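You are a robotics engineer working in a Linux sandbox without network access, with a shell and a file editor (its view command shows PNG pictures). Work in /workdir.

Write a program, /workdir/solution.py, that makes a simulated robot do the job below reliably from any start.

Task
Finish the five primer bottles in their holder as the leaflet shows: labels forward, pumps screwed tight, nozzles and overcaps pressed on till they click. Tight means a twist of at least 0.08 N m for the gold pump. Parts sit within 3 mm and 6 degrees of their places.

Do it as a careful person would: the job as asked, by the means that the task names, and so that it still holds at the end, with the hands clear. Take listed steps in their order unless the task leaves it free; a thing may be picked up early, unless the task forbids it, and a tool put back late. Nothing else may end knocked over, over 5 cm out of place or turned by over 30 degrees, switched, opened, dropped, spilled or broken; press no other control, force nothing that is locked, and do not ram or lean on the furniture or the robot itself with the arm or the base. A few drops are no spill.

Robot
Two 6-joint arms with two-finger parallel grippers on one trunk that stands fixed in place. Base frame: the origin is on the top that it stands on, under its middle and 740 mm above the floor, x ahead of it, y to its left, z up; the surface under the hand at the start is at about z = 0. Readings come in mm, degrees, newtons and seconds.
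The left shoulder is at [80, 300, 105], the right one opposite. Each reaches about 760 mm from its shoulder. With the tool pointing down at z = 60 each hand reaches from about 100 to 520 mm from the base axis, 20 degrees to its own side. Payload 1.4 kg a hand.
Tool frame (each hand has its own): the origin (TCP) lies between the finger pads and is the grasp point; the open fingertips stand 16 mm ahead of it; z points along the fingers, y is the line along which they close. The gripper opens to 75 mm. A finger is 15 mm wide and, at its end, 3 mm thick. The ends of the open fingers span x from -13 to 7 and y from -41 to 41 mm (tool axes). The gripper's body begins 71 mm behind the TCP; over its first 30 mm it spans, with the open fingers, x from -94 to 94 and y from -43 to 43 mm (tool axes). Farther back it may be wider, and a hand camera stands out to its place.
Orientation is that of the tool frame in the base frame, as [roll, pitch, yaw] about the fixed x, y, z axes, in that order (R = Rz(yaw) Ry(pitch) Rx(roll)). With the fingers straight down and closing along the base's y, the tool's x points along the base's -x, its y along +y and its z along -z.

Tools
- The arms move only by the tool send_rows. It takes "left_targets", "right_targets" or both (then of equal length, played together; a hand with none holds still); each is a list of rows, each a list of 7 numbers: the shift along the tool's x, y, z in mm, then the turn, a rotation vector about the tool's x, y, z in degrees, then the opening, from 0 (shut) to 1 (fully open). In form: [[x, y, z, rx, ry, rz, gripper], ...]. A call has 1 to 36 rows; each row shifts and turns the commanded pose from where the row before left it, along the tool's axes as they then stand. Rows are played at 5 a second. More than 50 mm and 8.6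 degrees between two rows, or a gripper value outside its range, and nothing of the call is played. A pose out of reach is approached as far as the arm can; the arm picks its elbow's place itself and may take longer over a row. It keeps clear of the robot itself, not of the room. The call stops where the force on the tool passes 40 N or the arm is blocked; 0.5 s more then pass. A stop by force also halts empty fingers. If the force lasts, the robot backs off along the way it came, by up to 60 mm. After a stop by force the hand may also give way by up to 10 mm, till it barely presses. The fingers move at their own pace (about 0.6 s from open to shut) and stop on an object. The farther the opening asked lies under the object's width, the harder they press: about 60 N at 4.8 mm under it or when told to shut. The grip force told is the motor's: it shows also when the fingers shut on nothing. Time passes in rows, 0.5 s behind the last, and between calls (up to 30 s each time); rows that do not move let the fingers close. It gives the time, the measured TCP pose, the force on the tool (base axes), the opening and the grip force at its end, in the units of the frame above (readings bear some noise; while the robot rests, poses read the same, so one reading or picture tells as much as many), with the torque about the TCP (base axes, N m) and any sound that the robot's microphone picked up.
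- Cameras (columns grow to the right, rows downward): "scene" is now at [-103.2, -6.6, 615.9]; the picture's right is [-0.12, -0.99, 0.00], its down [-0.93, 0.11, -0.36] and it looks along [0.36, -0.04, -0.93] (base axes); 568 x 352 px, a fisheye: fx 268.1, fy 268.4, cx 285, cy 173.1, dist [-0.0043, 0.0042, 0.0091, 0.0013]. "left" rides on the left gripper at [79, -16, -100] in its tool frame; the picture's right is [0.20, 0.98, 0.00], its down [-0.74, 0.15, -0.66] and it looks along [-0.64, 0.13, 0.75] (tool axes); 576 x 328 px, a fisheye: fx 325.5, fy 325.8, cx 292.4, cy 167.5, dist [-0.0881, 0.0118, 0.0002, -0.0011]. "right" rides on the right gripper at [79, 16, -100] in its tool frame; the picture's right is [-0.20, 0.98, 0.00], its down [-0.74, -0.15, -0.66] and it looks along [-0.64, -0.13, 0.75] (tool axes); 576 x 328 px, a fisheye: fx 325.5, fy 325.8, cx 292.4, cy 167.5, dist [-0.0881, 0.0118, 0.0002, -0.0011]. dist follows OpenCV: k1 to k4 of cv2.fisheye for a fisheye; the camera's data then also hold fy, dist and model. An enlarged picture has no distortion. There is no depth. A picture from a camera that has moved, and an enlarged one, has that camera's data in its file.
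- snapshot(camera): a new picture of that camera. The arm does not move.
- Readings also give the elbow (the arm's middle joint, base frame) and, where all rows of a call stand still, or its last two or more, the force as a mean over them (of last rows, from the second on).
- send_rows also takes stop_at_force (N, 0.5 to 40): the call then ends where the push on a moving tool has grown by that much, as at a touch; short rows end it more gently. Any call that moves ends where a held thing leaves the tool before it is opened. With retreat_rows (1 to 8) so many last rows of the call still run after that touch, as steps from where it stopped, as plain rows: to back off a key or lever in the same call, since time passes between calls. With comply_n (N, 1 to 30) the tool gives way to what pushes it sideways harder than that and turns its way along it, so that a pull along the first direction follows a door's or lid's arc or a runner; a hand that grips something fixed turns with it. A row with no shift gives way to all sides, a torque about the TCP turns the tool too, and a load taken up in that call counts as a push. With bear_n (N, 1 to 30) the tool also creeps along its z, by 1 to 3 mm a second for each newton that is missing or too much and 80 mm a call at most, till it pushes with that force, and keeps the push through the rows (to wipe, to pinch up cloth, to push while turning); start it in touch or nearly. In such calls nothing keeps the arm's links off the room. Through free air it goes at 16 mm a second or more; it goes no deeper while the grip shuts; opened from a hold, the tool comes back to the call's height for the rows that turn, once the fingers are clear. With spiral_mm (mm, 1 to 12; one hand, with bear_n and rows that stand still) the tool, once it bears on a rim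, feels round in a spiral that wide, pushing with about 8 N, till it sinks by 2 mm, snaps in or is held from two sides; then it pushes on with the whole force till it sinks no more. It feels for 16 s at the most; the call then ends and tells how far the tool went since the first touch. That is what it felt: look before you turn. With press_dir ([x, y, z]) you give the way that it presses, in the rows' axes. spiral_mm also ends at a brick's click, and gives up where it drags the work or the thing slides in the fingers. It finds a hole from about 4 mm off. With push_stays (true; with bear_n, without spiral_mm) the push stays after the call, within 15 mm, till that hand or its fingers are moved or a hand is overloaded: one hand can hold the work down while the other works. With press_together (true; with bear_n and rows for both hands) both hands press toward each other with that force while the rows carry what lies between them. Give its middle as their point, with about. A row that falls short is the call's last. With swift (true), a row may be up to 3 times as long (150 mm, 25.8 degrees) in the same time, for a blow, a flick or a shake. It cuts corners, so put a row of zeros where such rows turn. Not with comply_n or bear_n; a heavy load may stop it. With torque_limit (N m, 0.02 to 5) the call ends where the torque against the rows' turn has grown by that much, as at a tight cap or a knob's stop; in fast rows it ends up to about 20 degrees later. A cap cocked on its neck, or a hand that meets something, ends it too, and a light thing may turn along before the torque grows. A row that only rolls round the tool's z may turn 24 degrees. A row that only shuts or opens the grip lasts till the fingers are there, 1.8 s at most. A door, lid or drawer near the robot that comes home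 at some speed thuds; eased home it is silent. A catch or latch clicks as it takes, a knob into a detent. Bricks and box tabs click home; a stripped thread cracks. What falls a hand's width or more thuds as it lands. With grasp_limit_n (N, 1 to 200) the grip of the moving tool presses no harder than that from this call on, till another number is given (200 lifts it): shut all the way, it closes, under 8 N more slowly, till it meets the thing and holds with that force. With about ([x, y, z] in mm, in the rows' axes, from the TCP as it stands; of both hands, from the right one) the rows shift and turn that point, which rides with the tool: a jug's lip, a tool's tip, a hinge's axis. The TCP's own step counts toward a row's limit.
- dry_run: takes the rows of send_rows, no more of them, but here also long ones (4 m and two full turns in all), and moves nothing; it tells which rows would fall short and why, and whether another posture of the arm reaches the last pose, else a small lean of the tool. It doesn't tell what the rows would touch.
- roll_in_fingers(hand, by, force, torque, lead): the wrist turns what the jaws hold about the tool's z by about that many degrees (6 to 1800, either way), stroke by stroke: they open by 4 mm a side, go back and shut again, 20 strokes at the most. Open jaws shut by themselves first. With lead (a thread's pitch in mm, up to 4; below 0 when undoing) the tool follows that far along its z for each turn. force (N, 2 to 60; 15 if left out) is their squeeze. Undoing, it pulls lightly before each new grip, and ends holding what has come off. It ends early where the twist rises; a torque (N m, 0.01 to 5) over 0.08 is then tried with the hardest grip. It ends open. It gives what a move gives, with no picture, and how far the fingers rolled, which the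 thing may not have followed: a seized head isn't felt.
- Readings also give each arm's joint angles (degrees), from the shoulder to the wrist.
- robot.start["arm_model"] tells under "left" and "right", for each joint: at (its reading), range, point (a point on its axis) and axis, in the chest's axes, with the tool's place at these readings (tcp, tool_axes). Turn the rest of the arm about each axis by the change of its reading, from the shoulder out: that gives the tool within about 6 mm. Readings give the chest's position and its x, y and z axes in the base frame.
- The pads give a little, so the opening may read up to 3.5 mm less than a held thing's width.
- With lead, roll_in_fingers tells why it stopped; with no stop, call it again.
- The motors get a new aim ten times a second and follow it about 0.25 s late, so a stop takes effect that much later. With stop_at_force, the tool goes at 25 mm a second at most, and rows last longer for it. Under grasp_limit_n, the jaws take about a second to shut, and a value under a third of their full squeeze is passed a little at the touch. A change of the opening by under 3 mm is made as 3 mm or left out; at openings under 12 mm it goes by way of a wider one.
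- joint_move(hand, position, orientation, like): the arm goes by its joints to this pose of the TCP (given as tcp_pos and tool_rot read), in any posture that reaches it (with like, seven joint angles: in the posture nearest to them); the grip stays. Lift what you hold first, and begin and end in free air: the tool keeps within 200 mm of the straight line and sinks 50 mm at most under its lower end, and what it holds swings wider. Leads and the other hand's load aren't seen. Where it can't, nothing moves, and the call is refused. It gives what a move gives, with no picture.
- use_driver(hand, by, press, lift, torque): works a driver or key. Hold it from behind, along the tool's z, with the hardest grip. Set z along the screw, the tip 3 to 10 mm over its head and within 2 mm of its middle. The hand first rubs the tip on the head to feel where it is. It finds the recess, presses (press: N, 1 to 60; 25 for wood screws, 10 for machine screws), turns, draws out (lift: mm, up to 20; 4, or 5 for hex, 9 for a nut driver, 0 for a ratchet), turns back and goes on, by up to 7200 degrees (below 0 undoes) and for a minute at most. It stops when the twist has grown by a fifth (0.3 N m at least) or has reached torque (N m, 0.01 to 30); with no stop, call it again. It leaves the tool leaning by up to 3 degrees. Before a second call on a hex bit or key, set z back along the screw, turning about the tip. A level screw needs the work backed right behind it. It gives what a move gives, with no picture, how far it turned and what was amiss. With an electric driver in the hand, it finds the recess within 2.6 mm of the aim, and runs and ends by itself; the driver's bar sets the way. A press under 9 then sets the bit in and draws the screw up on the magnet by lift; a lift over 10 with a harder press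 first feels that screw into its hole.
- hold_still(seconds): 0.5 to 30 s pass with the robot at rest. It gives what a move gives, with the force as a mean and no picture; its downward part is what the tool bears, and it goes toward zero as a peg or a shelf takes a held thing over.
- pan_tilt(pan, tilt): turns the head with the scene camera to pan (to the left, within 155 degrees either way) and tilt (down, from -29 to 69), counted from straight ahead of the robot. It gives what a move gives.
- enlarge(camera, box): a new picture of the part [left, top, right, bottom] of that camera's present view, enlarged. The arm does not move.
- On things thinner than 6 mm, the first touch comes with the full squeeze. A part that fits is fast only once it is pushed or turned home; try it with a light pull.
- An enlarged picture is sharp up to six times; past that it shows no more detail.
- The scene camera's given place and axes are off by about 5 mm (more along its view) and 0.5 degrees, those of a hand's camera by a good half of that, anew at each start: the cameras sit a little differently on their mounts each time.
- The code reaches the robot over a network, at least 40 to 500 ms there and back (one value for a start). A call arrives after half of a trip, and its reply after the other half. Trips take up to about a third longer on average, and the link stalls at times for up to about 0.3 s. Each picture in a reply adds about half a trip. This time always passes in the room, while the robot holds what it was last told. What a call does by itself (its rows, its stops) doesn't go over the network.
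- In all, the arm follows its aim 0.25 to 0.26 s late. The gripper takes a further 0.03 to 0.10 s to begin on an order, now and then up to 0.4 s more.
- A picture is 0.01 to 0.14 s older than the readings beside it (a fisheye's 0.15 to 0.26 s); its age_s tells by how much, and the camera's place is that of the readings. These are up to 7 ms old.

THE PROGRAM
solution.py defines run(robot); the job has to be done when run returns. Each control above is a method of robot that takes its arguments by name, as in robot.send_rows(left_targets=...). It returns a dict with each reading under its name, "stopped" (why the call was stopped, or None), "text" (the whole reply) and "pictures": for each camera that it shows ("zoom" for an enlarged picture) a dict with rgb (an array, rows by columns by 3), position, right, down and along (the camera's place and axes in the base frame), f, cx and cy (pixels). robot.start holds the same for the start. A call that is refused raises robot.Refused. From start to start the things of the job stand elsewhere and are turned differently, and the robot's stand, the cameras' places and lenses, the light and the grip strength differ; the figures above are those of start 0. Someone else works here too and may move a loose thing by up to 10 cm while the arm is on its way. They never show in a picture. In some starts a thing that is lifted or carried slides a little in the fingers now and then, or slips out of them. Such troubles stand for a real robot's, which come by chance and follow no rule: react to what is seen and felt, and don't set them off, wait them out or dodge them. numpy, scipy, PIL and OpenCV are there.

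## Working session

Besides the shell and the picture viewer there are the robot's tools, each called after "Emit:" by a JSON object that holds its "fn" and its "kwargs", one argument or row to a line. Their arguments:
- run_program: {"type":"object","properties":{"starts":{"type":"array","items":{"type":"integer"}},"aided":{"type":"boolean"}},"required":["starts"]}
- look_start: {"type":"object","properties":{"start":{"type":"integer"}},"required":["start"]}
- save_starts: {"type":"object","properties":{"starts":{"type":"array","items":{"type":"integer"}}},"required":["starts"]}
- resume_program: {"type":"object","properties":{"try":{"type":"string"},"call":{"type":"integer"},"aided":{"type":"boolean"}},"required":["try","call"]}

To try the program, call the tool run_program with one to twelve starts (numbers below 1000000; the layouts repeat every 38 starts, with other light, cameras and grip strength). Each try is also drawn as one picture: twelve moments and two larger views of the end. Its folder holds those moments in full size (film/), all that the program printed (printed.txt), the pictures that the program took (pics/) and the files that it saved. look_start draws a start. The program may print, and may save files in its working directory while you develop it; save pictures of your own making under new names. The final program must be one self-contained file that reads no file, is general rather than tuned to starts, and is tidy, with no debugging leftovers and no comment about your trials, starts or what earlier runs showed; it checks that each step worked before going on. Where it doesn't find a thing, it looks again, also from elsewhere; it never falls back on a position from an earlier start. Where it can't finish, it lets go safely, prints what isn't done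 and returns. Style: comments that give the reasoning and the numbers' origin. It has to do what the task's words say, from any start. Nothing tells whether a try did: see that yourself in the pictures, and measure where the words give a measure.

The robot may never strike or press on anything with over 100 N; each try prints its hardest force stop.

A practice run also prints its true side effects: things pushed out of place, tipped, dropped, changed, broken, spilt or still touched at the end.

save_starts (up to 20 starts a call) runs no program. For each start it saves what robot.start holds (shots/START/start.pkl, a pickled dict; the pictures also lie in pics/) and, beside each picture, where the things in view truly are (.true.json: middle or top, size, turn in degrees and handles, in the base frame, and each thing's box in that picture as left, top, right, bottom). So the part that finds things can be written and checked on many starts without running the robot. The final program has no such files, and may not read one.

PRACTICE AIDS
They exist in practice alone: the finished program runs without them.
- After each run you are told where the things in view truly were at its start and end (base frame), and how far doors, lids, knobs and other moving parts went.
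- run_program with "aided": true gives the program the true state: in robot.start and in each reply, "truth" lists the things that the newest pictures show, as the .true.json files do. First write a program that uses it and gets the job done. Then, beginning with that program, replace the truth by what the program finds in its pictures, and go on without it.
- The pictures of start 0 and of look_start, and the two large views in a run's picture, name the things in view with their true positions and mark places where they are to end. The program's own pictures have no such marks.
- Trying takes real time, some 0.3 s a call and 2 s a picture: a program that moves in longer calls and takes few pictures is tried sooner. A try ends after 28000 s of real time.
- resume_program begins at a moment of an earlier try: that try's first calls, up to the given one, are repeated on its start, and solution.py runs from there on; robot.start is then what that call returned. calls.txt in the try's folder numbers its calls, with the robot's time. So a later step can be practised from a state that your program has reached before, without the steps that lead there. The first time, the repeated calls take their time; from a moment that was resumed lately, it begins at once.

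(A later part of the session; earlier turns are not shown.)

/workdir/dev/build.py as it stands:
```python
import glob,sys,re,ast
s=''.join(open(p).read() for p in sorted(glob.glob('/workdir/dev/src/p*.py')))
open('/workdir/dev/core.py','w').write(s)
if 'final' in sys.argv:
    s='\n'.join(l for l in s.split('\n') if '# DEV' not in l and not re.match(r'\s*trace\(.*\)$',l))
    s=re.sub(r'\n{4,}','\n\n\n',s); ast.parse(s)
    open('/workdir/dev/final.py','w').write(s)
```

```bash
cd /workdir/dev; pkill -f t91.py; (timeout 200 python t24.py 0 1 2 3 4 5 6 7 > o1.txt 2>&1 &) ; timeout 200 python t24.py 8 9 10 11 12 13 14 15 > o2.txt 2>&1; sleep 3; cut -c1-220 o1.txt o2.txt; python build.py final; python unused.py final.py; cp final.py ../solution.py
```

```text
0 8s 19 [] low [] miss ['ove(172,-327)'] rej ['ove(253,-46)0.56', 'ove(253,-46)0.56'] odd []
1 9s 21 ['nozzle'] low ['noz(521,-202)0.64'] miss [] rej ['noz(468,322)0.58', 'noz(469,334)0.58'] odd []
2 10s 18 [] low ['noz(350,-45)0.65', 'pum(335,-132)0.63'] miss ['ove(134,-428)'] rej ['noz(333,-130)0.53', 'noz(333,-130)0.53'] odd []
3 7s 20 [] low [] miss [] rej ['noz(118,-169)0.59', 'noz(458,-286)0.52'] odd []
8 7s 20 [] low [] miss [] rej ['noz(371,289)0.48', 'noz(372,289)0.39'] odd []
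9 8s 20 [] low [] miss [] rej ['pin(292,417)0.58', 'noz(531,-222)0.52'] odd []
10 8s 19 [] low [] miss ['pum(188,-364)'] rej ['noz(256,244)0.58', 'noz(476,309)0.53'] odd []
11 8s 20 [] low [] miss [] rej ['noz(190,429)0.45', 'noz(190,430)0.45'] odd []
Traceback (most recent call last):
  File "/workdir/dev/t24.py", line 5, in <module>
    t0=time.time(); V=old_views(s); H=find_holder(V); v=max(V,key=lambda v:len(Outline(v,H,[]).pixels)); H.pose=Fit([v],H,[],[10,10,.01,.01,.01,3],reach=8).pose
                      ~~~~~~~~~^^^
  File "/workdir/dev/old.py", line 6, in old_views
    P=lib0.load(RUNS[s]); wood=wood_colour(P[0]); V=[]
                ~~~~^^^
KeyError: 12
unused []
long lines []
words []
```

Emit:
{"fn": "run_program", "kwargs": {
  "starts": [31,32,33,34]
}}

```text
start 31: the program ran to its end; ended at 2268 s after 1269 calls; force stops 0; side effects: none; picture: runs/055_start31/film.png
truly, at the start (base frame, mm): green primer bottle middle [333.0, 616.0, 38.0], turned 41.0 degrees; yellow primer bottle middle [349.0, 417.0, 38.0], turned -152.0 degrees; orange primer bottle middle [434.0, 337.0, 38.0], turned 82.0 degrees; pink primer bottle middle [150.0, 521.0, 38.0], turned -17.0 degrees; purple primer bottle middle [486.0, 436.0, 38.0], turned -56.0 degrees; gold pump middle [290.0, -194.0, 12.0], turned 50.0 degrees; white nozzle middle [489.0, 248.0, 7.0], turned -92.0 degrees; round overcap middle [216.0, -170.0, 15.0], turned 75.0 degrees; gold pump middle [358.0, -79.0, 13.0], turned 62.0 degrees; white nozzle middle [407.0, 86.0, 7.0], turned -110.0 degrees; round overcap middle [382.0, 126.0, 15.0], turned -174.0 degrees; gold pump middle [443.0, 177.0, 12.0], turned -15.0 degrees; white nozzle middle [368.0, 204.0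, 7.0], turned 22.0 degrees; round overcap middle [149.0, 62.0, 15.0], turned -89.0 degrees; gold pump middle [233.0, 160.0, 12.0], turned 169.0 degrees; white nozzle middle [458.0, 48.0, 7.0], turned -71.0 degrees
truly, at the end (base frame, mm): green primer bottle middle [301.0, 320.0, 44.0], turned 90.0 degrees; yellow primer bottle middle [302.0, 260.0, 44.0], turned 90.0 degrees; orange primer bottle middle [301.0, 200.0, 44.0], turned 90.0 degrees; pink primer bottle middle [302.0, 141.0, 44.0], turned -90.0 degrees; purple primer bottle middle [302.0, 80.0, 44.0], turned -90.0 degrees; gold pump middle [302.0, 80.0, 60.0], turned -145.0 degrees; white nozzle middle [302.0, 260.0, 103.0], turned -92.0 degrees; round overcap middle [302.0, 80.0, 101.0], turned 76.0 degrees; gold pump middle [302.0, 141.0, 60.0], turned -152.0 degrees; white nozzle middle [302.0, 141.0, 103.0], turned -168.0 degrees; round overcap middle [301.0, 320.0, 101.0], turned 147.0 degrees; gold pump middle [301.0, 320.0, 60.0], turned 141.0 degrees; white nozzle middle [301.0, 200.0, 103.0], turned -59.0 degrees; round overcap middle [302.0, 260.0, 101.0], turned -30.0 degrees; gold pump middle [302.0, 260.0, 60.0], turned -138.0 degrees; white nozzle middle [302.0, 81.0, 103.0], turned -72.0 degrees
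Looking again, as the nozzle is not where it should be.
Looking again, as the overcap did not snap on.
All five bottles are finished.

start 32: the program ran to its end; ended at 1664 s after 1066 calls; force stops 0; side effects: none; picture: runs/055_start32/film.png
truly, at the start (base frame, mm): green primer bottle middle [396.0, 14.0, 38.0], turned -141.0 degrees; yellow primer bottle middle [398.0, 192.0, 38.0], turned -21.0 degrees; orange primer bottle middle [201.0, 143.0, 38.0], turned 155.0 degrees; pink primer bottle middle [260.0, 296.0, 38.0], turned 12.0 degrees; purple primer bottle middle [399.0, 413.0, 38.0], turned -85.0 degrees; gold pump middle [365.0, -134.0, 12.0], turned -24.0 degrees; white nozzle middle [137.0, 231.0, 7.0], turned 167.0 degrees; round overcap middle [477.0, -117.0, 15.0], turned -32.0 degrees; gold pump middle [279.0, -414.0, 13.0], turned 46.0 degrees; white nozzle middle [373.0, 143.0, 7.0], turned -177.0 degrees; round overcap middle [204.0, -137.0, 15.0], turned -30.0 degrees; gold pump middle [474.0, 23.0, 12.0], turned 16.0 degrees; white nozzle middle [415.0, 126.0, 7.0], turned -102.0 degrees; round overcap middle [341.0, -313.0, 15.0], turned -92.0 degrees; gold pump middle [249.0, -330.0, 12.0], turned 168.0 degrees; round overcap middle [72.0, -92.0, 15.0], turned 172.0 degrees
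truly, at the end (base frame, mm): green primer bottle middle [301.0, 120.0, 44.0], turned -90.0 degrees; yellow primer bottle middle [301.0, 60.0, 44.0], turned -91.0 degrees; orange primer bottle middle [301.0, 0.0, 44.0], turned 90.0 degrees; pink primer bottle middle [301.0, -60.0, 44.0], turned -89.0 degrees; purple primer bottle middle [301.0, -120.0, 44.0], turned 90.0 degrees; gold pump middle [301.0, -120.0, 60.0], turned 158.0 degrees; round overcap middle [301.0, 60.0, 101.0], turned -38.0 degrees; gold pump middle [301.0, 0.0, 60.0], turned 158.0 degrees; white nozzle middle [301.0, 60.0, 103.0], turned -153.0 degrees; round overcap middle [301.0, 0.0, 101.0], turned -26.0 degrees; gold pump middle [301.0, 120.0, 60.0], turned 102.0 degrees; white nozzle middle [301.0, 0.0, 103.0], turned -58.0 degrees; round overcap middle [301.0, -60.0, 101.0], turned 16.0 degrees; gold pump middle [301.0, -60.0, 60.0], turned -158.0 degrees; round overcap middle [301.0, 120.0, 101.0], turned 13.0 degrees; round overcap middle [301.0, -120.0, 101.0], turned 53.0 degrees
All five bottles are finished.

start 33: the program ran to its end; ended at 1771 s after 1186 calls; force stops 0; side effects: none; picture: runs/055_start33/film.png
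truly, at the start (base frame, mm): green primer bottle middle [428.0, 314.0, 38.0], turned 96.0 degrees; yellow primer bottle middle [382.0, 22.0, 38.0], turned 81.0 degrees; orange primer bottle middle [466.0, 145.0, 38.0], turned 132.0 degrees; pink primer bottle middle [149.0, 74.0, 38.0], turned -178.0 degrees; purple primer bottle middle [232.0, 236.0, 38.0], turned -171.0 degrees; gold pump middle [390.0, -325.0, 12.0], turned 126.0 degrees; white nozzle middle [475.0, -29.0, 7.0], turned 108.0 degrees; round overcap middle [317.0, -440.0, 15.0], turned -118.0 degrees; gold pump middle [240.0, -121.0, 12.0], turned 17.0 degrees; white nozzle middle [348.0, 194.0, 7.0], turned -102.0 degrees; round overcap middle [283.0, -327.0, 15.0], turned -134.0 degrees; gold pump middle [512.0, -206.0, 12.0], turned 42.0 degrees; round overcap middle [172.0, -159.0, 15.0], turned -13.0 degrees; gold pump middle [384.0, -373.0, 12.0], turned 165.0 degrees; white nozzle middle [451.0, -193.0, 7.0], turned 117.0 degrees; round overcap middle [393.0, -123.0, 15.0], turned -33.0 degrees
truly, at the end (base frame, mm): green primer bottle middle [302.0, 119.0, 44.0], turned 90.0 degrees; yellow primer bottle middle [302.0, 60.0, 44.0], turned 90.0 degrees; orange primer bottle middle [301.0, 0.0, 44.0], turned 90.0 degrees; pink primer bottle middle [301.0, -59.0, 44.0], turned -90.0 degrees; purple primer bottle middle [301.0, -120.0, 44.0], turned 90.0 degrees; gold pump middle [301.0, -59.0, 60.0], turned -177.0 degrees; white nozzle middle [301.0, 0.0, 103.0], turned 110.0 degrees; round overcap middle [301.0, -120.0, 101.0], turned -47.0 degrees; white nozzle middle [302.0, 120.0, 103.0], turned -101.0 degrees; round overcap middle [301.0, 0.0, 101.0], turned -47.0 degrees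; gold pump middle [301.0, 0.0, 60.0], turned 115.0 degrees; round overcap middle [302.0, 60.0, 101.0], turned 40.0 degrees; gold pump middle [301.0, -120.0, 60.0], turned -174.0 degrees; round overcap middle [302.0, 119.0, 101.0], turned -34.0 degrees; gold pump middle [302.0, 119.0, 60.0], turned 167.0 degrees; round overcap middle [301.0, -59.0, 101.0], turned -31.0 degrees
Looking again, as the left arm was stopped on its way.
All five bottles are finished.

start 34: the program ran to its end; ended at 1772 s after 1137 calls; force stops 0; side effects: none; picture: runs/055_start34/film.png
truly, at the start (base frame, mm): green primer bottle middle [234.0, 214.0, 38.0], turned -121.0 degrees; yellow primer bottle middle [183.0, 356.0, 38.0], turned -102.0 degrees; orange primer bottle middle [101.0, 1.0, 38.0], turned 65.0 degrees; pink primer bottle middle [457.0, 96.0, 38.0], turned 22.0 degrees; purple primer bottle middle [246.0, 296.0, 38.0], turned -111.0 degrees; gold pump middle [167.0, -219.0, 12.0], turned -139.0 degrees; white nozzle middle [386.0, -27.0, 7.0], turned -110.0 degrees; round overcap middle [306.0, -402.0, 15.0], turned 129.0 degrees; gold pump middle [174.0, -118.0, 12.0], turned 49.0 degrees; white nozzle middle [454.0, -10.0, 7.0], turned 168.0 degrees; round overcap middle [167.0, -43.0, 15.0], turned -48.0 degrees; gold pump middle [261.0, -202.0, 12.0], turned -104.0 degrees; white nozzle middle [396.0, 92.0, 7.0], turned -70.0 degrees; round overcap middle [383.0, -144.0, 15.0], turned -105.0 degrees; white nozzle middle [257.0, -304.0, 7.0], turned -16.0 degrees; round overcap middle [523.0, -326.0, 15.0], turned -8.0 degrees
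truly, at the end (base frame, mm): green primer bottle middle [301.0, 121.0, 44.0], turned -90.0 degrees; yellow primer bottle middle [302.0, 60.0, 44.0], turned 90.0 degrees; orange primer bottle middle [302.0, 1.0, 44.0], turned -90.0 degrees; pink primer bottle middle [302.0, -60.0, 44.0], turned -90.0 degrees; purple primer bottle middle [301.0, -120.0, 44.0], turned 90.0 degrees; gold pump middle [302.0, 1.0, 60.0], turned 170.0 degrees; white nozzle middle [302.0, -60.0, 103.0], turned -161.0 degrees; round overcap middle [301.0, -120.0, 101.0], turned -180.0 degrees; white nozzle middle [302.0, 1.0, 103.0], turned 167.0 degrees; round overcap middle [301.0, 121.0, 101.0], turned -61.0 degrees; white nozzle middle [301.0, 121.0, 103.0], turned -120.0 degrees; round overcap middle [302.0, 60.0, 101.0], turned -143.0 degrees; gold pump middle [302.0, -60.0, 60.0], turned -158.0 degrees; round overcap middle [302.0, -60.0, 101.0], turned 53.0 degrees; gold pump middle [301.0, -120.0, 60.0], turned 171.0 degrees; round overcap middle [302.0, 1.0, 101.0], turned 9.0 degrees
All five bottles are finished.
```

```bash
cd /workdir/dev; for s in 31 33; do python - <<E
L=[l.split() for l in open('/workdir/runs/055_start$s/calls.txt')]
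prev=0
for l in L:
    if l[-1]=='pan_tilt' and int(l[0])-prev>30: print(l[:2],end=' ')
    if l[-1]=='pan_tilt': prev=int(l[0])
print([l[0] for l in L if l[-1]=='joint_move'])
E
done; python - <<'E'
import cv2,numpy as np
ims=[cv2.imread(f'/workdir/runs/055_start{s}/film.png')[600:1000,:640] for s in (31,32,33,34)]
cv2.imwrite('/workdir/pics/b.png',np.vstack([np.hstack(ims[:2]),np.hstack(ims[2:])]))
E
```

```text
['80', '132.7'] ['361', '726.2'] ['957', '1837.9'] ['1156', '2122.3'] ['1255', '2256.6'] ['14', '47', '445', '452', '511', '519', '582', '589', '676', '684', '773', '780']
['80', '107.0'] ['291', '440.6'] ['1172', '1763.7'] ['14', '47', '110', '391', '400', '491', '497', '593', '599', '691', '697', '778', '784']
```

View /workdir/pics/b.png

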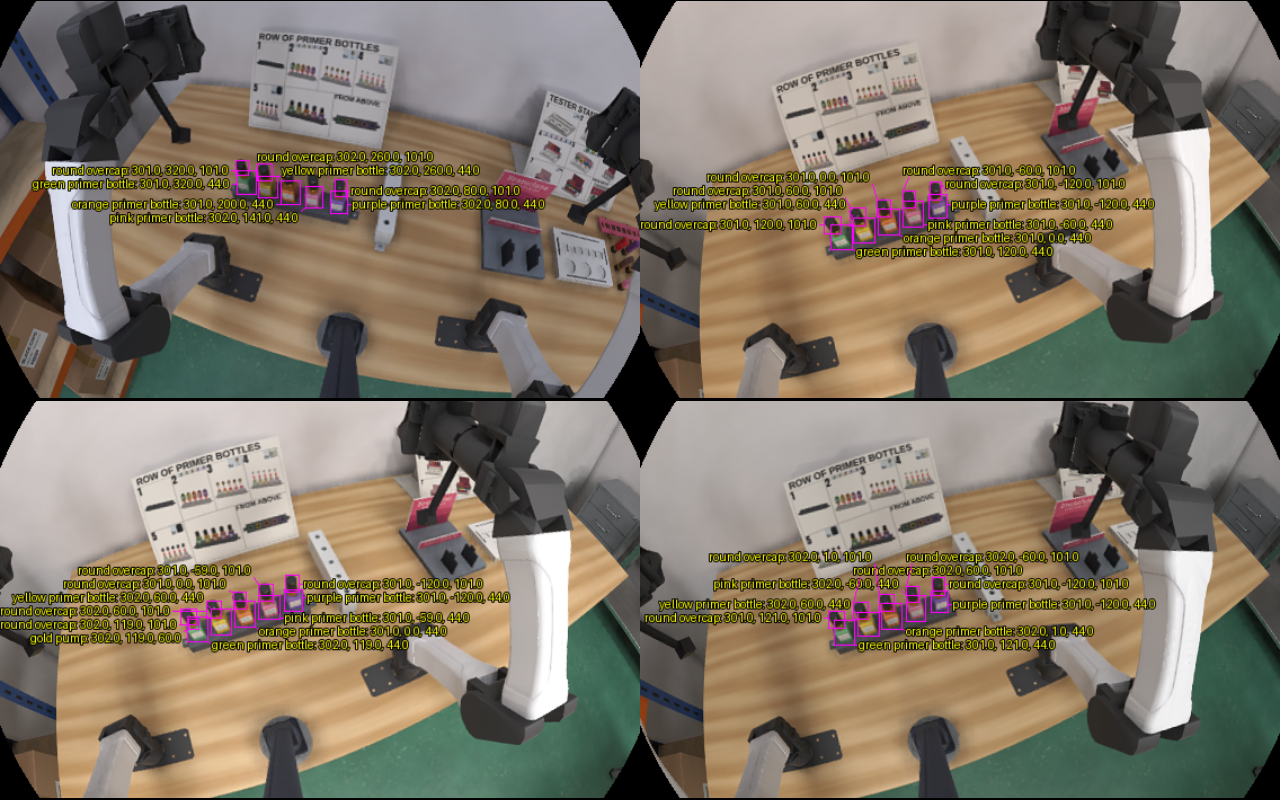

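```bash
cd /workdir; cmp solution.py dev/final.py && echo same; wc -l solution.py; ls -d runs/* 2>/dev/null | tail -3; ls
```

```text
same
2744 solution.py
runs/055_start32
runs/055_start33
runs/055_start34
dev
pics
runs
shots
solution.py
start0
```

Emit:
{"fn": "run_program", "kwargs": {
  "starts": [35,36,37,66]
}}

```text
start 35: the program ran to its end; ended at 1555 s after 1078 calls; force stops 0; side effects: none; picture: runs/056_start35/film.png
truly, at the start (base frame, mm): green primer bottle middle [246.0, 329.0, 38.0], turned -88.0 degrees; yellow primer bottle middle [147.0, 163.0, 38.0], turned -180.0 degrees; orange primer bottle middle [447.0, 268.0, 38.0], turned -98.0 degrees; pink primer bottle middle [436.0, 542.0, 38.0], turned 139.0 degrees; purple primer bottle middle [440.0, 204.0, 38.0], turned -54.0 degrees; gold pump middle [135.0, -70.0, 12.0], turned -147.0 degrees; white nozzle middle [361.0, 412.0, 7.0], turned 0.0 degrees; round overcap middle [172.0, -163.0, 15.0], turned 22.0 degrees; gold pump middle [436.0, 91.0, 12.0], turned -77.0 degrees; round overcap middle [401.0, -163.0, 15.0], turned -161.0 degrees; gold pump middle [300.0, -17.0, 23.0], turned -147.0 degrees; round overcap middle [489.0, 92.0, 15.0], turned -121.0 degrees; gold pump middle [180.0, 43.0, 12.0], turned -64.0 degrees; white nozzle middle [385.0, 40.0, 7.0], turned 80.0 degrees; round overcap middle [408.0, -4.0, 15.0], turned -117.0 degrees; gold pump middle [492.0, -157.0, 12.0], turned 19.0 degrees
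truly, at the end (base frame, mm): green primer bottle middle [301.0, 270.0, 44.0], turned -89.0 degrees; yellow primer bottle middle [301.0, 210.0, 44.0], turned 91.0 degrees; orange primer bottle middle [302.0, 151.0, 44.0], turned -90.0 degrees; pink primer bottle middle [302.0, 91.0, 44.0], turned 90.0 degrees; purple primer bottle middle [301.0, 30.0, 44.0], turned -91.0 degrees; gold pump middle [302.0, 91.0, 60.0], turned -179.0 degrees; white nozzle middle [301.0, 270.0, 103.0], turned 24.0 degrees; round overcap middle [301.0, 30.0, 101.0], turned 50.0 degrees; gold pump middle [301.0, 270.0, 60.0], turned 106.0 degrees; round overcap middle [302.0, 91.0, 101.0], turned -161.0 degrees; gold pump middle [302.0, 151.0, 60.0], turned -151.0 degrees; round overcap middle [301.0, 270.0, 101.0], turned -49.0 degrees; white nozzle middle [302.0, 91.0, 103.0], turned 81.0 degrees; round overcap middle [301.0, 210.0, 101.0], turned -146.0 degrees; gold pump middle [301.0, 30.0, 60.0], turned -172.0 degrees; round overcap middle [302.0, 151.0, 101.0], turned -153.0 degrees
All five bottles are finished.

start 36: the program ran to its end; ended at 2268 s after 1258 calls; force stops 0; side effects: none; picture: runs/056_start36/film.png
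truly, at the start (base frame, mm): green primer bottle middle [124.0, 559.0, 38.0], turned 59.0 degrees; yellow primer bottle middle [214.0, 620.0, 38.0], turned 125.0 degrees; orange primer bottle middle [477.0, 425.0, 38.0], turned 81.0 degrees; pink primer bottle middle [398.0, 753.0, 38.0], turned -102.0 degrees; purple primer bottle middle [403.0, 553.0, 38.0], turned 3.0 degrees; gold pump middle [378.0, 252.0, 12.0], turned 107.0 degrees; white nozzle middle [425.0, 254.0, 7.0], turned -22.0 degrees; round overcap middle [215.0, 229.0, 15.0], turned 79.0 degrees; gold pump middle [215.0, 7.0, 13.0], turned 112.0 degrees; white nozzle middle [338.0, 649.0, 7.0], turned 116.0 degrees; round overcap middle [391.0, 422.0, 15.0], turned 151.0 degrees; gold pump middle [526.0, 154.0, 13.0], turned -13.0 degrees; white nozzle middle [443.0, 315.0, 7.0], turned -71.0 degrees; round overcap middle [196.0, 449.0, 15.0], turned 6.0 degrees; gold pump middle [328.0, 106.0, 13.0], turned 141.0 degrees; white nozzle middle [483.0, 332.0, 7.0], turned -100.0 degrees
truly, at the end (base frame, mm): green primer bottle middle [301.0, 520.0, 44.0], turned 91.0 degrees; yellow primer bottle middle [301.0, 460.0, 44.0], turned 91.0 degrees; orange primer bottle middle [302.0, 400.0, 44.0], turned 90.0 degrees; pink primer bottle middle [301.0, 340.0, 44.0], turned 90.0 degrees; purple primer bottle middle [301.0, 281.0, 44.0], turned -90.0 degrees; gold pump middle [301.0, 460.0, 60.0], turned -164.0 degrees; white nozzle middle [301.0, 340.0, 103.0], turned 50.0 degrees; round overcap middle [302.0, 400.0, 101.0], turned 144.0 degrees; gold pump middle [301.0, 340.0, 60.0], turned 171.0 degrees; white nozzle middle [301.0, 520.0, 103.0], turned 128.0 degrees; round overcap middle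 [301.0, 460.0, 101.0], turned 129.0 degrees; gold pump middle [301.0, 520.0, 60.0], turned 149.0 degrees; white nozzle middle [302.0, 400.0, 103.0], turned -121.0 degrees; round overcap middle [301.0, 520.0, 101.0], turned -63.0 degrees; gold pump middle [302.0, 400.0, 60.0], turned -171.0 degrees; white nozzle middle [301.0, 460.0, 103.0], turned -66.0 degrees
Looking again, as the left arm was stopped on its way.
Looking again, as the right arm was stopped on its way.
Looking again, as the pump is not where it should be.
All five bottles are finished.

start 37: the program ran to its end; ended at 1735 s after 1074 calls; force stops 0; side effects: none; picture: runs/056_start37/film.png
truly, at the start (base frame, mm): green primer bottle middle [210.0, 47.0, 38.0], turned -95.0 degrees; yellow primer bottle middle [381.0, 225.0, 38.0], turned 7.0 degrees; orange primer bottle middle [322.0, 244.0, 38.0], turned -125.0 degrees; pink primer bottle middle [476.0, 281.0, 38.0], turned 22.0 degrees; purple primer bottle middle [71.0, 88.0, 38.0], turned -100.0 degrees; gold pump middle [212.0, -48.0, 12.0], turned 121.0 degrees; round overcap middle [131.0, 7.0, 15.0], turned -50.0 degrees; gold pump middle [225.0, -131.0, 13.0], turned -143.0 degrees; round overcap middle [344.0, -394.0, 15.0], turned -111.0 degrees; gold pump middle [531.0, -320.0, 13.0], turned 138.0 degrees; round overcap middle [443.0, -315.0, 15.0], turned -93.0 degrees; gold pump middle [504.0, -115.0, 12.0], turned -12.0 degrees; white nozzle middle [328.0, -310.0, 7.0], turned 122.0 degrees; round overcap middle [361.0, -450.0, 15.0], turned 24.0 degrees; gold pump middle [454.0, -148.0, 12.0], turned 137.0 degrees; white nozzle middle [404.0, 13.0, 7.0], turned 25.0 degrees
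truly, at the end (base frame, mm): green primer bottle middle [301.0, 121.0, 44.0], turned -90.0 degrees; yellow primer bottle middle [301.0, 61.0, 44.0], turned -90.0 degrees; orange primer bottle middle [301.0, 0.0, 44.0], turned 90.0 degrees; pink primer bottle middle [301.0, -60.0, 44.0], turned -90.0 degrees; purple primer bottle middle [302.0, -119.0, 44.0], turned -90.0 degrees; round overcap middle [301.0, 121.0, 101.0], turned -69.0 degrees; gold pump middle [301.0, 0.0, 60.0], turned 155.0 degrees; round overcap middle [301.0, -60.0, 101.0], turned -19.0 degrees; gold pump middle [302.0, -119.0, 60.0], turned 150.0 degrees; round overcap middle [301.0, 0.0, 101.0], turned 5.0 degrees; gold pump middle [301.0, 61.0, 60.0], turned 136.0 degrees; round overcap middle [302.0, -119.0, 101.0], turned 77.0 degrees; gold pump middle [301.0, -60.0, 60.0], turned -177.0 degrees; white nozzle middle [301.0, 0.0, 103.0], turned 64.0 degrees; round overcap middle [301.0, 61.0, 101.0], turned 106.0 degrees
All five bottles are finished.

start 66: the program ran to its end; ended at 2759 s after 1575 calls; force stops 0; side effects: none; picture: runs/056_start66/film.png
truly, at the start (base frame, mm): green primer bottle middle [468.0, 319.0, 38.0], turned -43.0 degrees; yellow primer bottle middle [95.0, 450.0, 38.0], turned -56.0 degrees; orange primer bottle middle [394.0, 123.0, 38.0], turned 125.0 degrees; pink primer bottle middle [338.0, 373.0, 38.0], turned -134.0 degrees; purple primer bottle middle [317.0, 574.0, 38.0], turned 44.0 degrees; gold pump middle [440.0, 193.0, 12.0], turned 56.0 degrees; round overcap middle [527.0, -212.0, 15.0], turned -174.0 degrees; gold pump middle [328.0, -192.0, 12.0], turned 100.0 degrees; white nozzle middle [364.0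, 260.0, 7.0], turned 171.0 degrees; round overcap middle [475.0, 45.0, 15.0], turned 36.0 degrees; gold pump middle [335.0, 26.0, 12.0], turned -55.0 degrees; round overcap middle [575.0, -99.0, 15.0], turned -29.0 degrees; gold pump middle [417.0, 21.0, 12.0], turned 56.0 degrees; round overcap middle [217.0, 63.0, 15.0], turned -65.0 degrees; gold pump middle [377.0, -116.0, 12.0], turned -35.0 degrees; white nozzle middle [342.0, 121.0, 7.0], turned -168.0 degrees
truly, at the end (base frame, mm): green primer bottle middle [301.0, 320.0, 44.0], turned -89.0 degrees; yellow primer bottle middle [302.0, 260.0, 44.0], turned -90.0 degrees; orange primer bottle middle [301.0, 200.0, 44.0], turned 90.0 degrees; pink primer bottle middle [301.0, 140.0, 44.0], turned 90.0 degrees; purple primer bottle middle [302.0, 81.0, 44.0], turned -90.0 degrees; gold pump middle [301.0, 320.0, 60.0], turned 135.0 degrees; round overcap middle [302.0, 81.0, 101.0], turned -112.0 degrees; gold pump middle [302.0, 81.0, 60.0], turned -169.0 degrees; white nozzle middle [302.0, 260.0, 103.0], turned 144.0 degrees; round overcap middle [302.0, 260.0, 101.0], turned 37.0 degrees; gold pump middle [301.0, 140.0, 60.0], turned 135.0 degrees; round overcap middle [301.0, 140.0, 101.0], turned -29.0 degrees; gold pump middle [301.0, 200.0, 60.0], turned -148.0 degrees; round overcap middle [301.0, 320.0, 101.0], turned -7.0 degrees; white nozzle middle [301.0, 200.0, 103.0], turned -141.0 degrees; round overcap middle [301.0, 200.0, 101.0], turned 165.0 degrees
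Looking again, as the nozzle is not where it should be.
Looking again, as no nozzle can be taken.
All five bottles are finished.
```

```bash
cd /workdir; python -c "
from PIL import Image
for s in (35,36,37,66):
    im=Image.open(f'runs/056_start{s}/film.png'); print(im.size)
"; ls runs/056_start35/film; cat dev/mont.py
```

```text
(1280, 1000)
(1280, 1000)
(1280, 1000)
(1280, 1000)
00_0s.png
01_65s.png
02_107s.png
03_214s.png
04_353s.png
05_517s.png
06_644s.png
07_881s.png
08_1207s.png
09_1549s.png
10_1552s.png
11_1555s.png
import sys,cv2,numpy as np,glob
def mont(ims,cols,out,w=None):
    if w: ims=[cv2.resize(i,(w,int(i.shape[0]*w/i.shape[1])),interpolation=cv2.INTER_AREA) for i in ims]
    H=max(i.shape[0] for i in ims); W=max(i.shape[1] for i in ims); rows=-(-len(ims)//cols)
    o=np.zeros((rows*H,cols*W,3),np.uint8)
    for k,i in enumerate(ims): o[k//cols*H:k//cols*H+i.shape[0],k%cols*W:k%cols*W+i.shape[1]]=i
    cv2.imwrite(out,o)
if __name__=='__main__':
    cols=int(sys.argv[1]); w=int(sys.argv[2]); ims=[]
    for f in sys.argv[3:]:
        i=cv2.imread(f); cv2.putText(i,f.split('/')[-1][:-4],(5,22),0,.7,(0,255,255),2); ims.append(i)
    mont(ims,cols,'/workdir/pics/a.png',w)
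```

View /workdir/runs/056_start36/film.png

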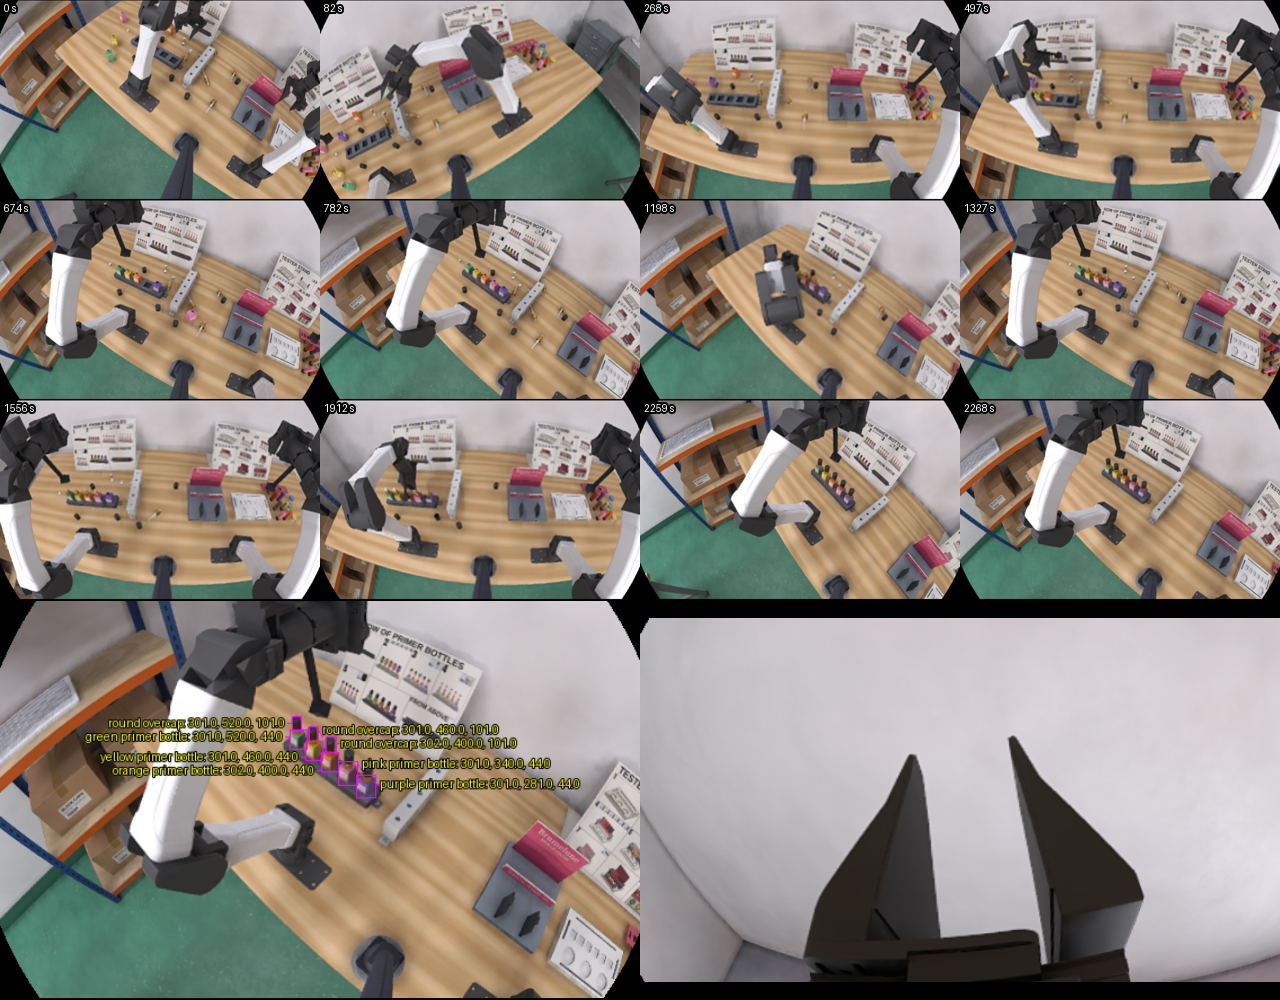

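```bash
cd /workdir; python -c "
import cv2,numpy as np
ims=[cv2.imread(f'runs/056_start{s}/film.png')[600:1000,0:640] for s in (35,36,37,66)]
o=np.vstack([np.hstack(ims[:2]),np.hstack(ims[2:])]); cv2.imwrite('pics/b.png',o)
"; for s in 35 36 37 66; do ls runs/056_start$s/pics | grep png | tail -6 | tr '\n' ' '; echo; done
```

```text
948_zoom.png 951_zoom.png 966_zoom.png 971_zoom.png 984_zoom.png 987_zoom.png 
895_zoom.png 946_zoom.png 962_zoom.png 965_zoom.png 988_zoom.png 991_zoom.png 
937_zoom.png 941_zoom.png 968_zoom.png 971_zoom.png 980_zoom.png 983_zoom.png 
934_zoom.png 943_zoom.png 960_zoom.png 968_zoom.png 983_zoom.png 993_zoom.png 
```

View /workdir/pics/b.png

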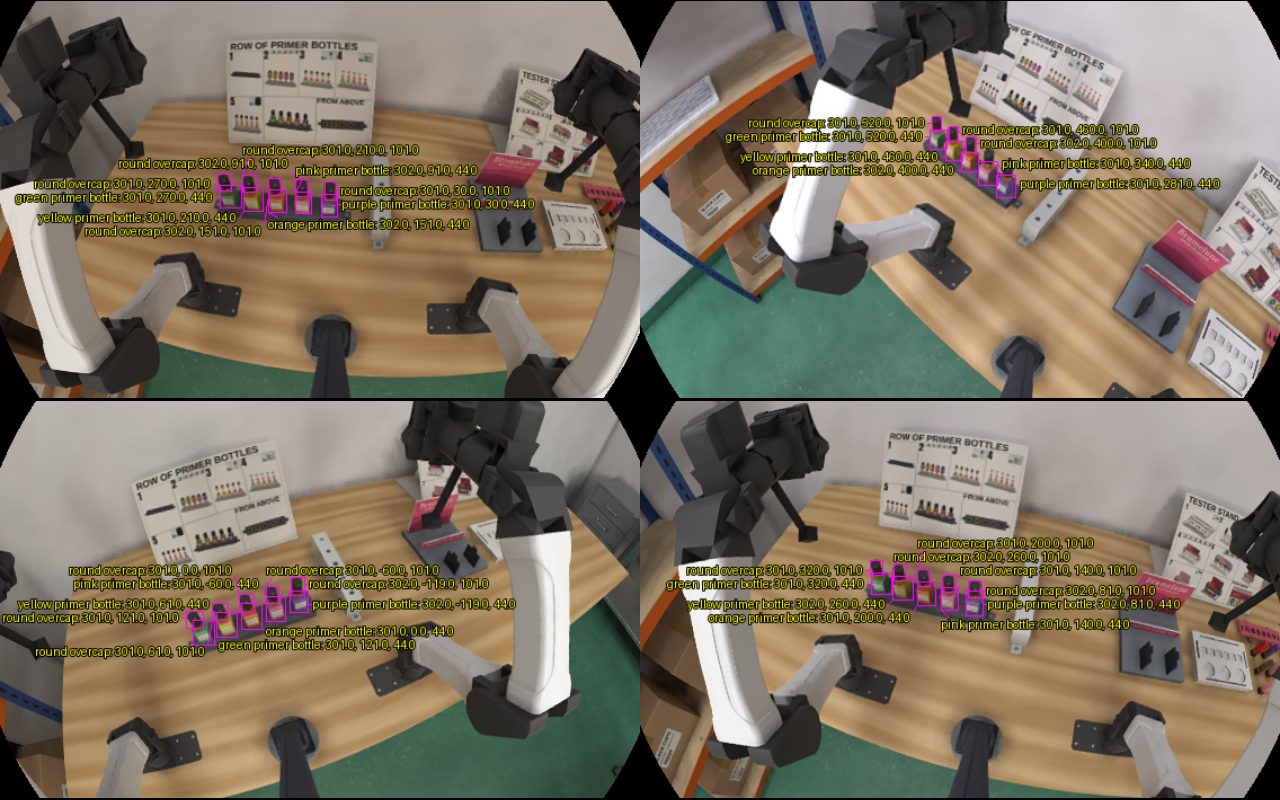

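```bash
cd /workdir; fs=""; for s in 35 36 37 66; do f=$(ls runs/056_start$s/pics | grep png | sort -n | tail -2); for x in $f; do fs="$fs runs/056_start$s/pics/$x"; done; done; echo $fs; python dev/mont.py 4 400 $fs
```

```text
runs/056_start35/pics/1136_scene.png runs/056_start35/pics/1137_zoom.png runs/056_start36/pics/1321_scene.png runs/056_start36/pics/1322_zoom.png runs/056_start37/pics/1134_scene.png runs/056_start37/pics/1135_zoom.png runs/056_start66/pics/1640_scene.png runs/056_start66/pics/1641_zoom.png
```

View /workdir/pics/a.png

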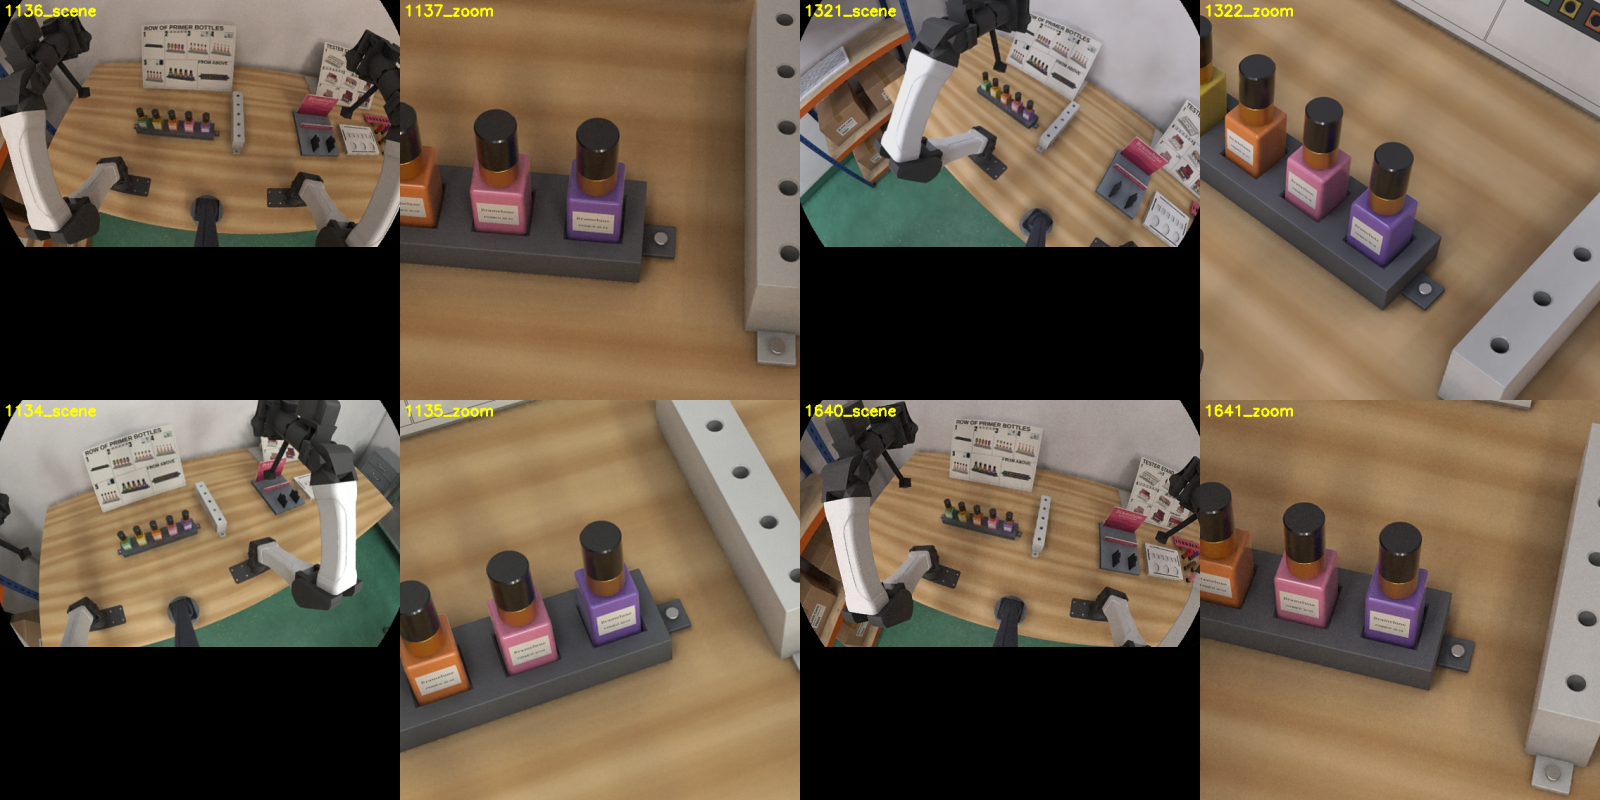

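```bash
cd /workdir; grep -n "was stopped on its way" -B25 -A6 solution.py | sed -n 1,120p; head -5 runs/056_start36/calls.txt; grep -n -i "stop\|block\|refus" runs/056_start36/calls.txt | grep -v "stop_at_force" | head -20
```

```text
1016-    def crossings(a, b):
1017-        yield []
1018-        for share in (0.15, 0.35, 0.65, 1.0):
1019-            yield [tucked((a + b) / 2, share)]
1020-            yield [tucked(a, share), tucked(b, share)]
1021-        for _ in range(12):
1022-            yield [tucked(q, dice.uniform(0.1, 1)) + dice.normal(0, (15, 10, 10, 10, 15, 15)) for q in (a, b)]
1023-
1024-    dice = np.random.default_rng(0)
1025-    for k, margin in itertools.product(range(3), (margin for margin in (36, 22, 12) if margin >= least)):
1026-        out, back = (way_out(arm, q, directions(q)[k], margin) for q in (arm.q, goal))
1027-        for across in crossings(out[-1], back[-1]):
1028-            if is_clear(arm, [out[-1], *across, back[-1]], margin):
1029-                yield [*out[1:], *across, *back[::-1]]
1030-                break
1031-
1032-
1033-def follow(arm, corners):
1034-    """Go through these true joint angles. At speed the arm strays by over 15 mm, so it slows near things."""
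1035-    def pace(aims):
1036-        gap = clearances(arm, aims + arm.bias(aims[0]), arm.opening, carried_points(arm))[0]
1037-        return np.interp(gap, (15, FAR), (0.3, 1))
1038-
1039-    aims = arm.aims_along([q - arm.bias(q) for q in corners], pace)
1040-    if arm.rig.play({arm: aims + aims[-1:]})["stopped"]:
1041:        raise Trouble(f"the {arm.name} arm was stopped on its way")
1042-    arm.lead = inverse(arm.side, arm.aim) - arm.read_q
1043-
1044-
1045-def objections(arm, corners):
1046-    """Whether the controller has something against going through these joint angles, and whether against the last."""
1047-    aims = arm.aims_along([q - arm.bias(q) for q in corners])
--
2346-    def run(self):
2347-        self.approach()
2348-        arm = self.arm
2349-        fitting = Fitting(arm, self.pump, self.stack, raised(self.stack.pose, SEATS["pump"]))
2350-        fitting.find_base(look_at(arm, self.stack.point(60), 70), self.point)
2351-        self.point = apply(fitting.error, self.point)
2352-        steer(arm, arm.forward(reachable(arm, raised(self.pose(0), 25))), 1.5)
2353-        # The twist passes 0.08 N m some 30 degrees before a hard stop. A stop at 0.3 N m is well
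2354-        # above the wrist's friction, and counts once a fresh grip meets it again.
2355-        total, stops = 0.0, 0
2356-        while stops < 2:
2357-            if total > 1500:
2358-                raise Trouble("the pump does not get tight")
2359-            steer(arm, self.pose(0), 0.9)
2360-            set_opening(arm, 0.0, grasp_limit_n=35.0)
2361-            if not holds(arm, GRIPS["pump"][0]):
2362-                raise Trouble("the fingers did not get hold of the pump's collar")
2363-            stopped = self.swing(self.span, -2.0, THREAD_PITCH, torque_limit=0.3)
2364-            if stopped and "torque" not in stopped:
2365-                raise Trouble("the hand was stopped while it turned the pump")
2366-            stops = stops + 1 if stopped else 0
2367-            total += max(self.turned(), 40)
2368-            set_opening(arm, self.OPENING)
2369-            find_aim(arm)
2370-            if stops < 2 and self.swing(0.0, 5.0):
2371:                raise Trouble("the hand was stopped on its way back round the pump")
2372-        rise(arm, 35)
2373-        if total < 500 and fitting.find_on_seat()[2] > 2.5:  # it takes two turns from where it rests
2374-            raise Trouble("the pump is stuck before it is down")
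2375-
2376-
2377-# ======================================================================================
1 3.4 s send_rows
2 5.2 s pan_tilt
3 5.5 s snapshot
4 6.0 s enlarge
5 8.0 s pan_tilt
```

```bash
cd /workdir; cat runs/056_start36/printed.txt; ls runs/056_start36; grep -n "def play" -A32 solution.py; grep -n "joint_move" runs/056_start36/calls.txt | head -20; grep -n "joint_move" solution.py
```

```text
Looking again, as the left arm was stopped on its way.
Looking again, as the right arm was stopped on its way.
Looking again, as the pump is not where it should be.
All five bottles are finished.
calls.txt
film
film.png
pics
printed.txt
solution.py
858:    def play(self, aims, **options):
859-        """Send each arm through its aims. Gives the last reply; after a stop the rest is dropped."""
860-        count = max(len(each) for each in aims.values())
861-        aims = {arm: list(each) + [each[-1]] * (count - len(each)) for arm, each in aims.items()}
862-        for first in range(0, count, 36):
863-            rows = {arm.name + "_targets": arm.rows_to(each[first:first + 36]) for arm, each in aims.items()}
864-            reply = self.call("send_rows", **rows, **options)
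865-            if "out of reach" in reply["text"]:
866-                reply["stopped"] = "out of reach"
867-            if reply["stopped"] or "bear_n" in options or "comply_n" in options:
868-                for arm in aims:
869-                    arm.aim, arm.aim_known = arm.read, False
870-            if reply["stopped"]:
871-                break
872-        return reply
873-
874-    def besides(self, *things):
875-        return [thing for thing in self.things if thing not in things]
876-
877-    def turn_head(self, pan, tilt):
878-        self.call("pan_tilt", pan=pan, tilt=tilt)
879-        self.head = camera_pose(self.call("snapshot", camera="scene")["pictures"]["scene"])
880-
881-    def look(self, arm, points):
882-        """An enlarged view of these points, from that arm's camera or (with None) the head's."""
883-        name = arm.name if arm else "scene"
884-        lens = self.lenses[name]
885-        pose = arm.pose @ arm.mount if arm else self.head @ self.head_error
886-        pixels = fisheye_pixels(lens, apply(inv(pose), points))
887-        size = np.array(lens["rgb"].shape[1::-1])
888-        low, high = np.clip(pixels.min(0), 0, size), np.clip(pixels.max(0), 0, size)
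889-        half = np.clip((high - low).max() / 2, 48, size / 2)  # 96 px is the sharpest enlargement
890-        middle = np.clip((low + high) / 2, half, size - half)
14:14 16.0 s joint_move
47:47 72.6 s joint_move
242:242 418.4 s joint_move
349:349 658.8 s joint_move
495:495 937.8 s joint_move
503:503 951.3 s joint_move
574:574 1094.8 s joint_move
580:580 1107.8 s joint_move
663:663 1283.5 s joint_move
671:671 1299.1 s joint_move
761:761 1487.0 s joint_move
769:769 1503.2 s joint_move
872:872 1711.7 s joint_move
883:883 1731.0 s joint_move
1060:            reply = arm.rig.call("joint_move", hand=arm.name, position=arm.read[:3, 3].tolist(),
```

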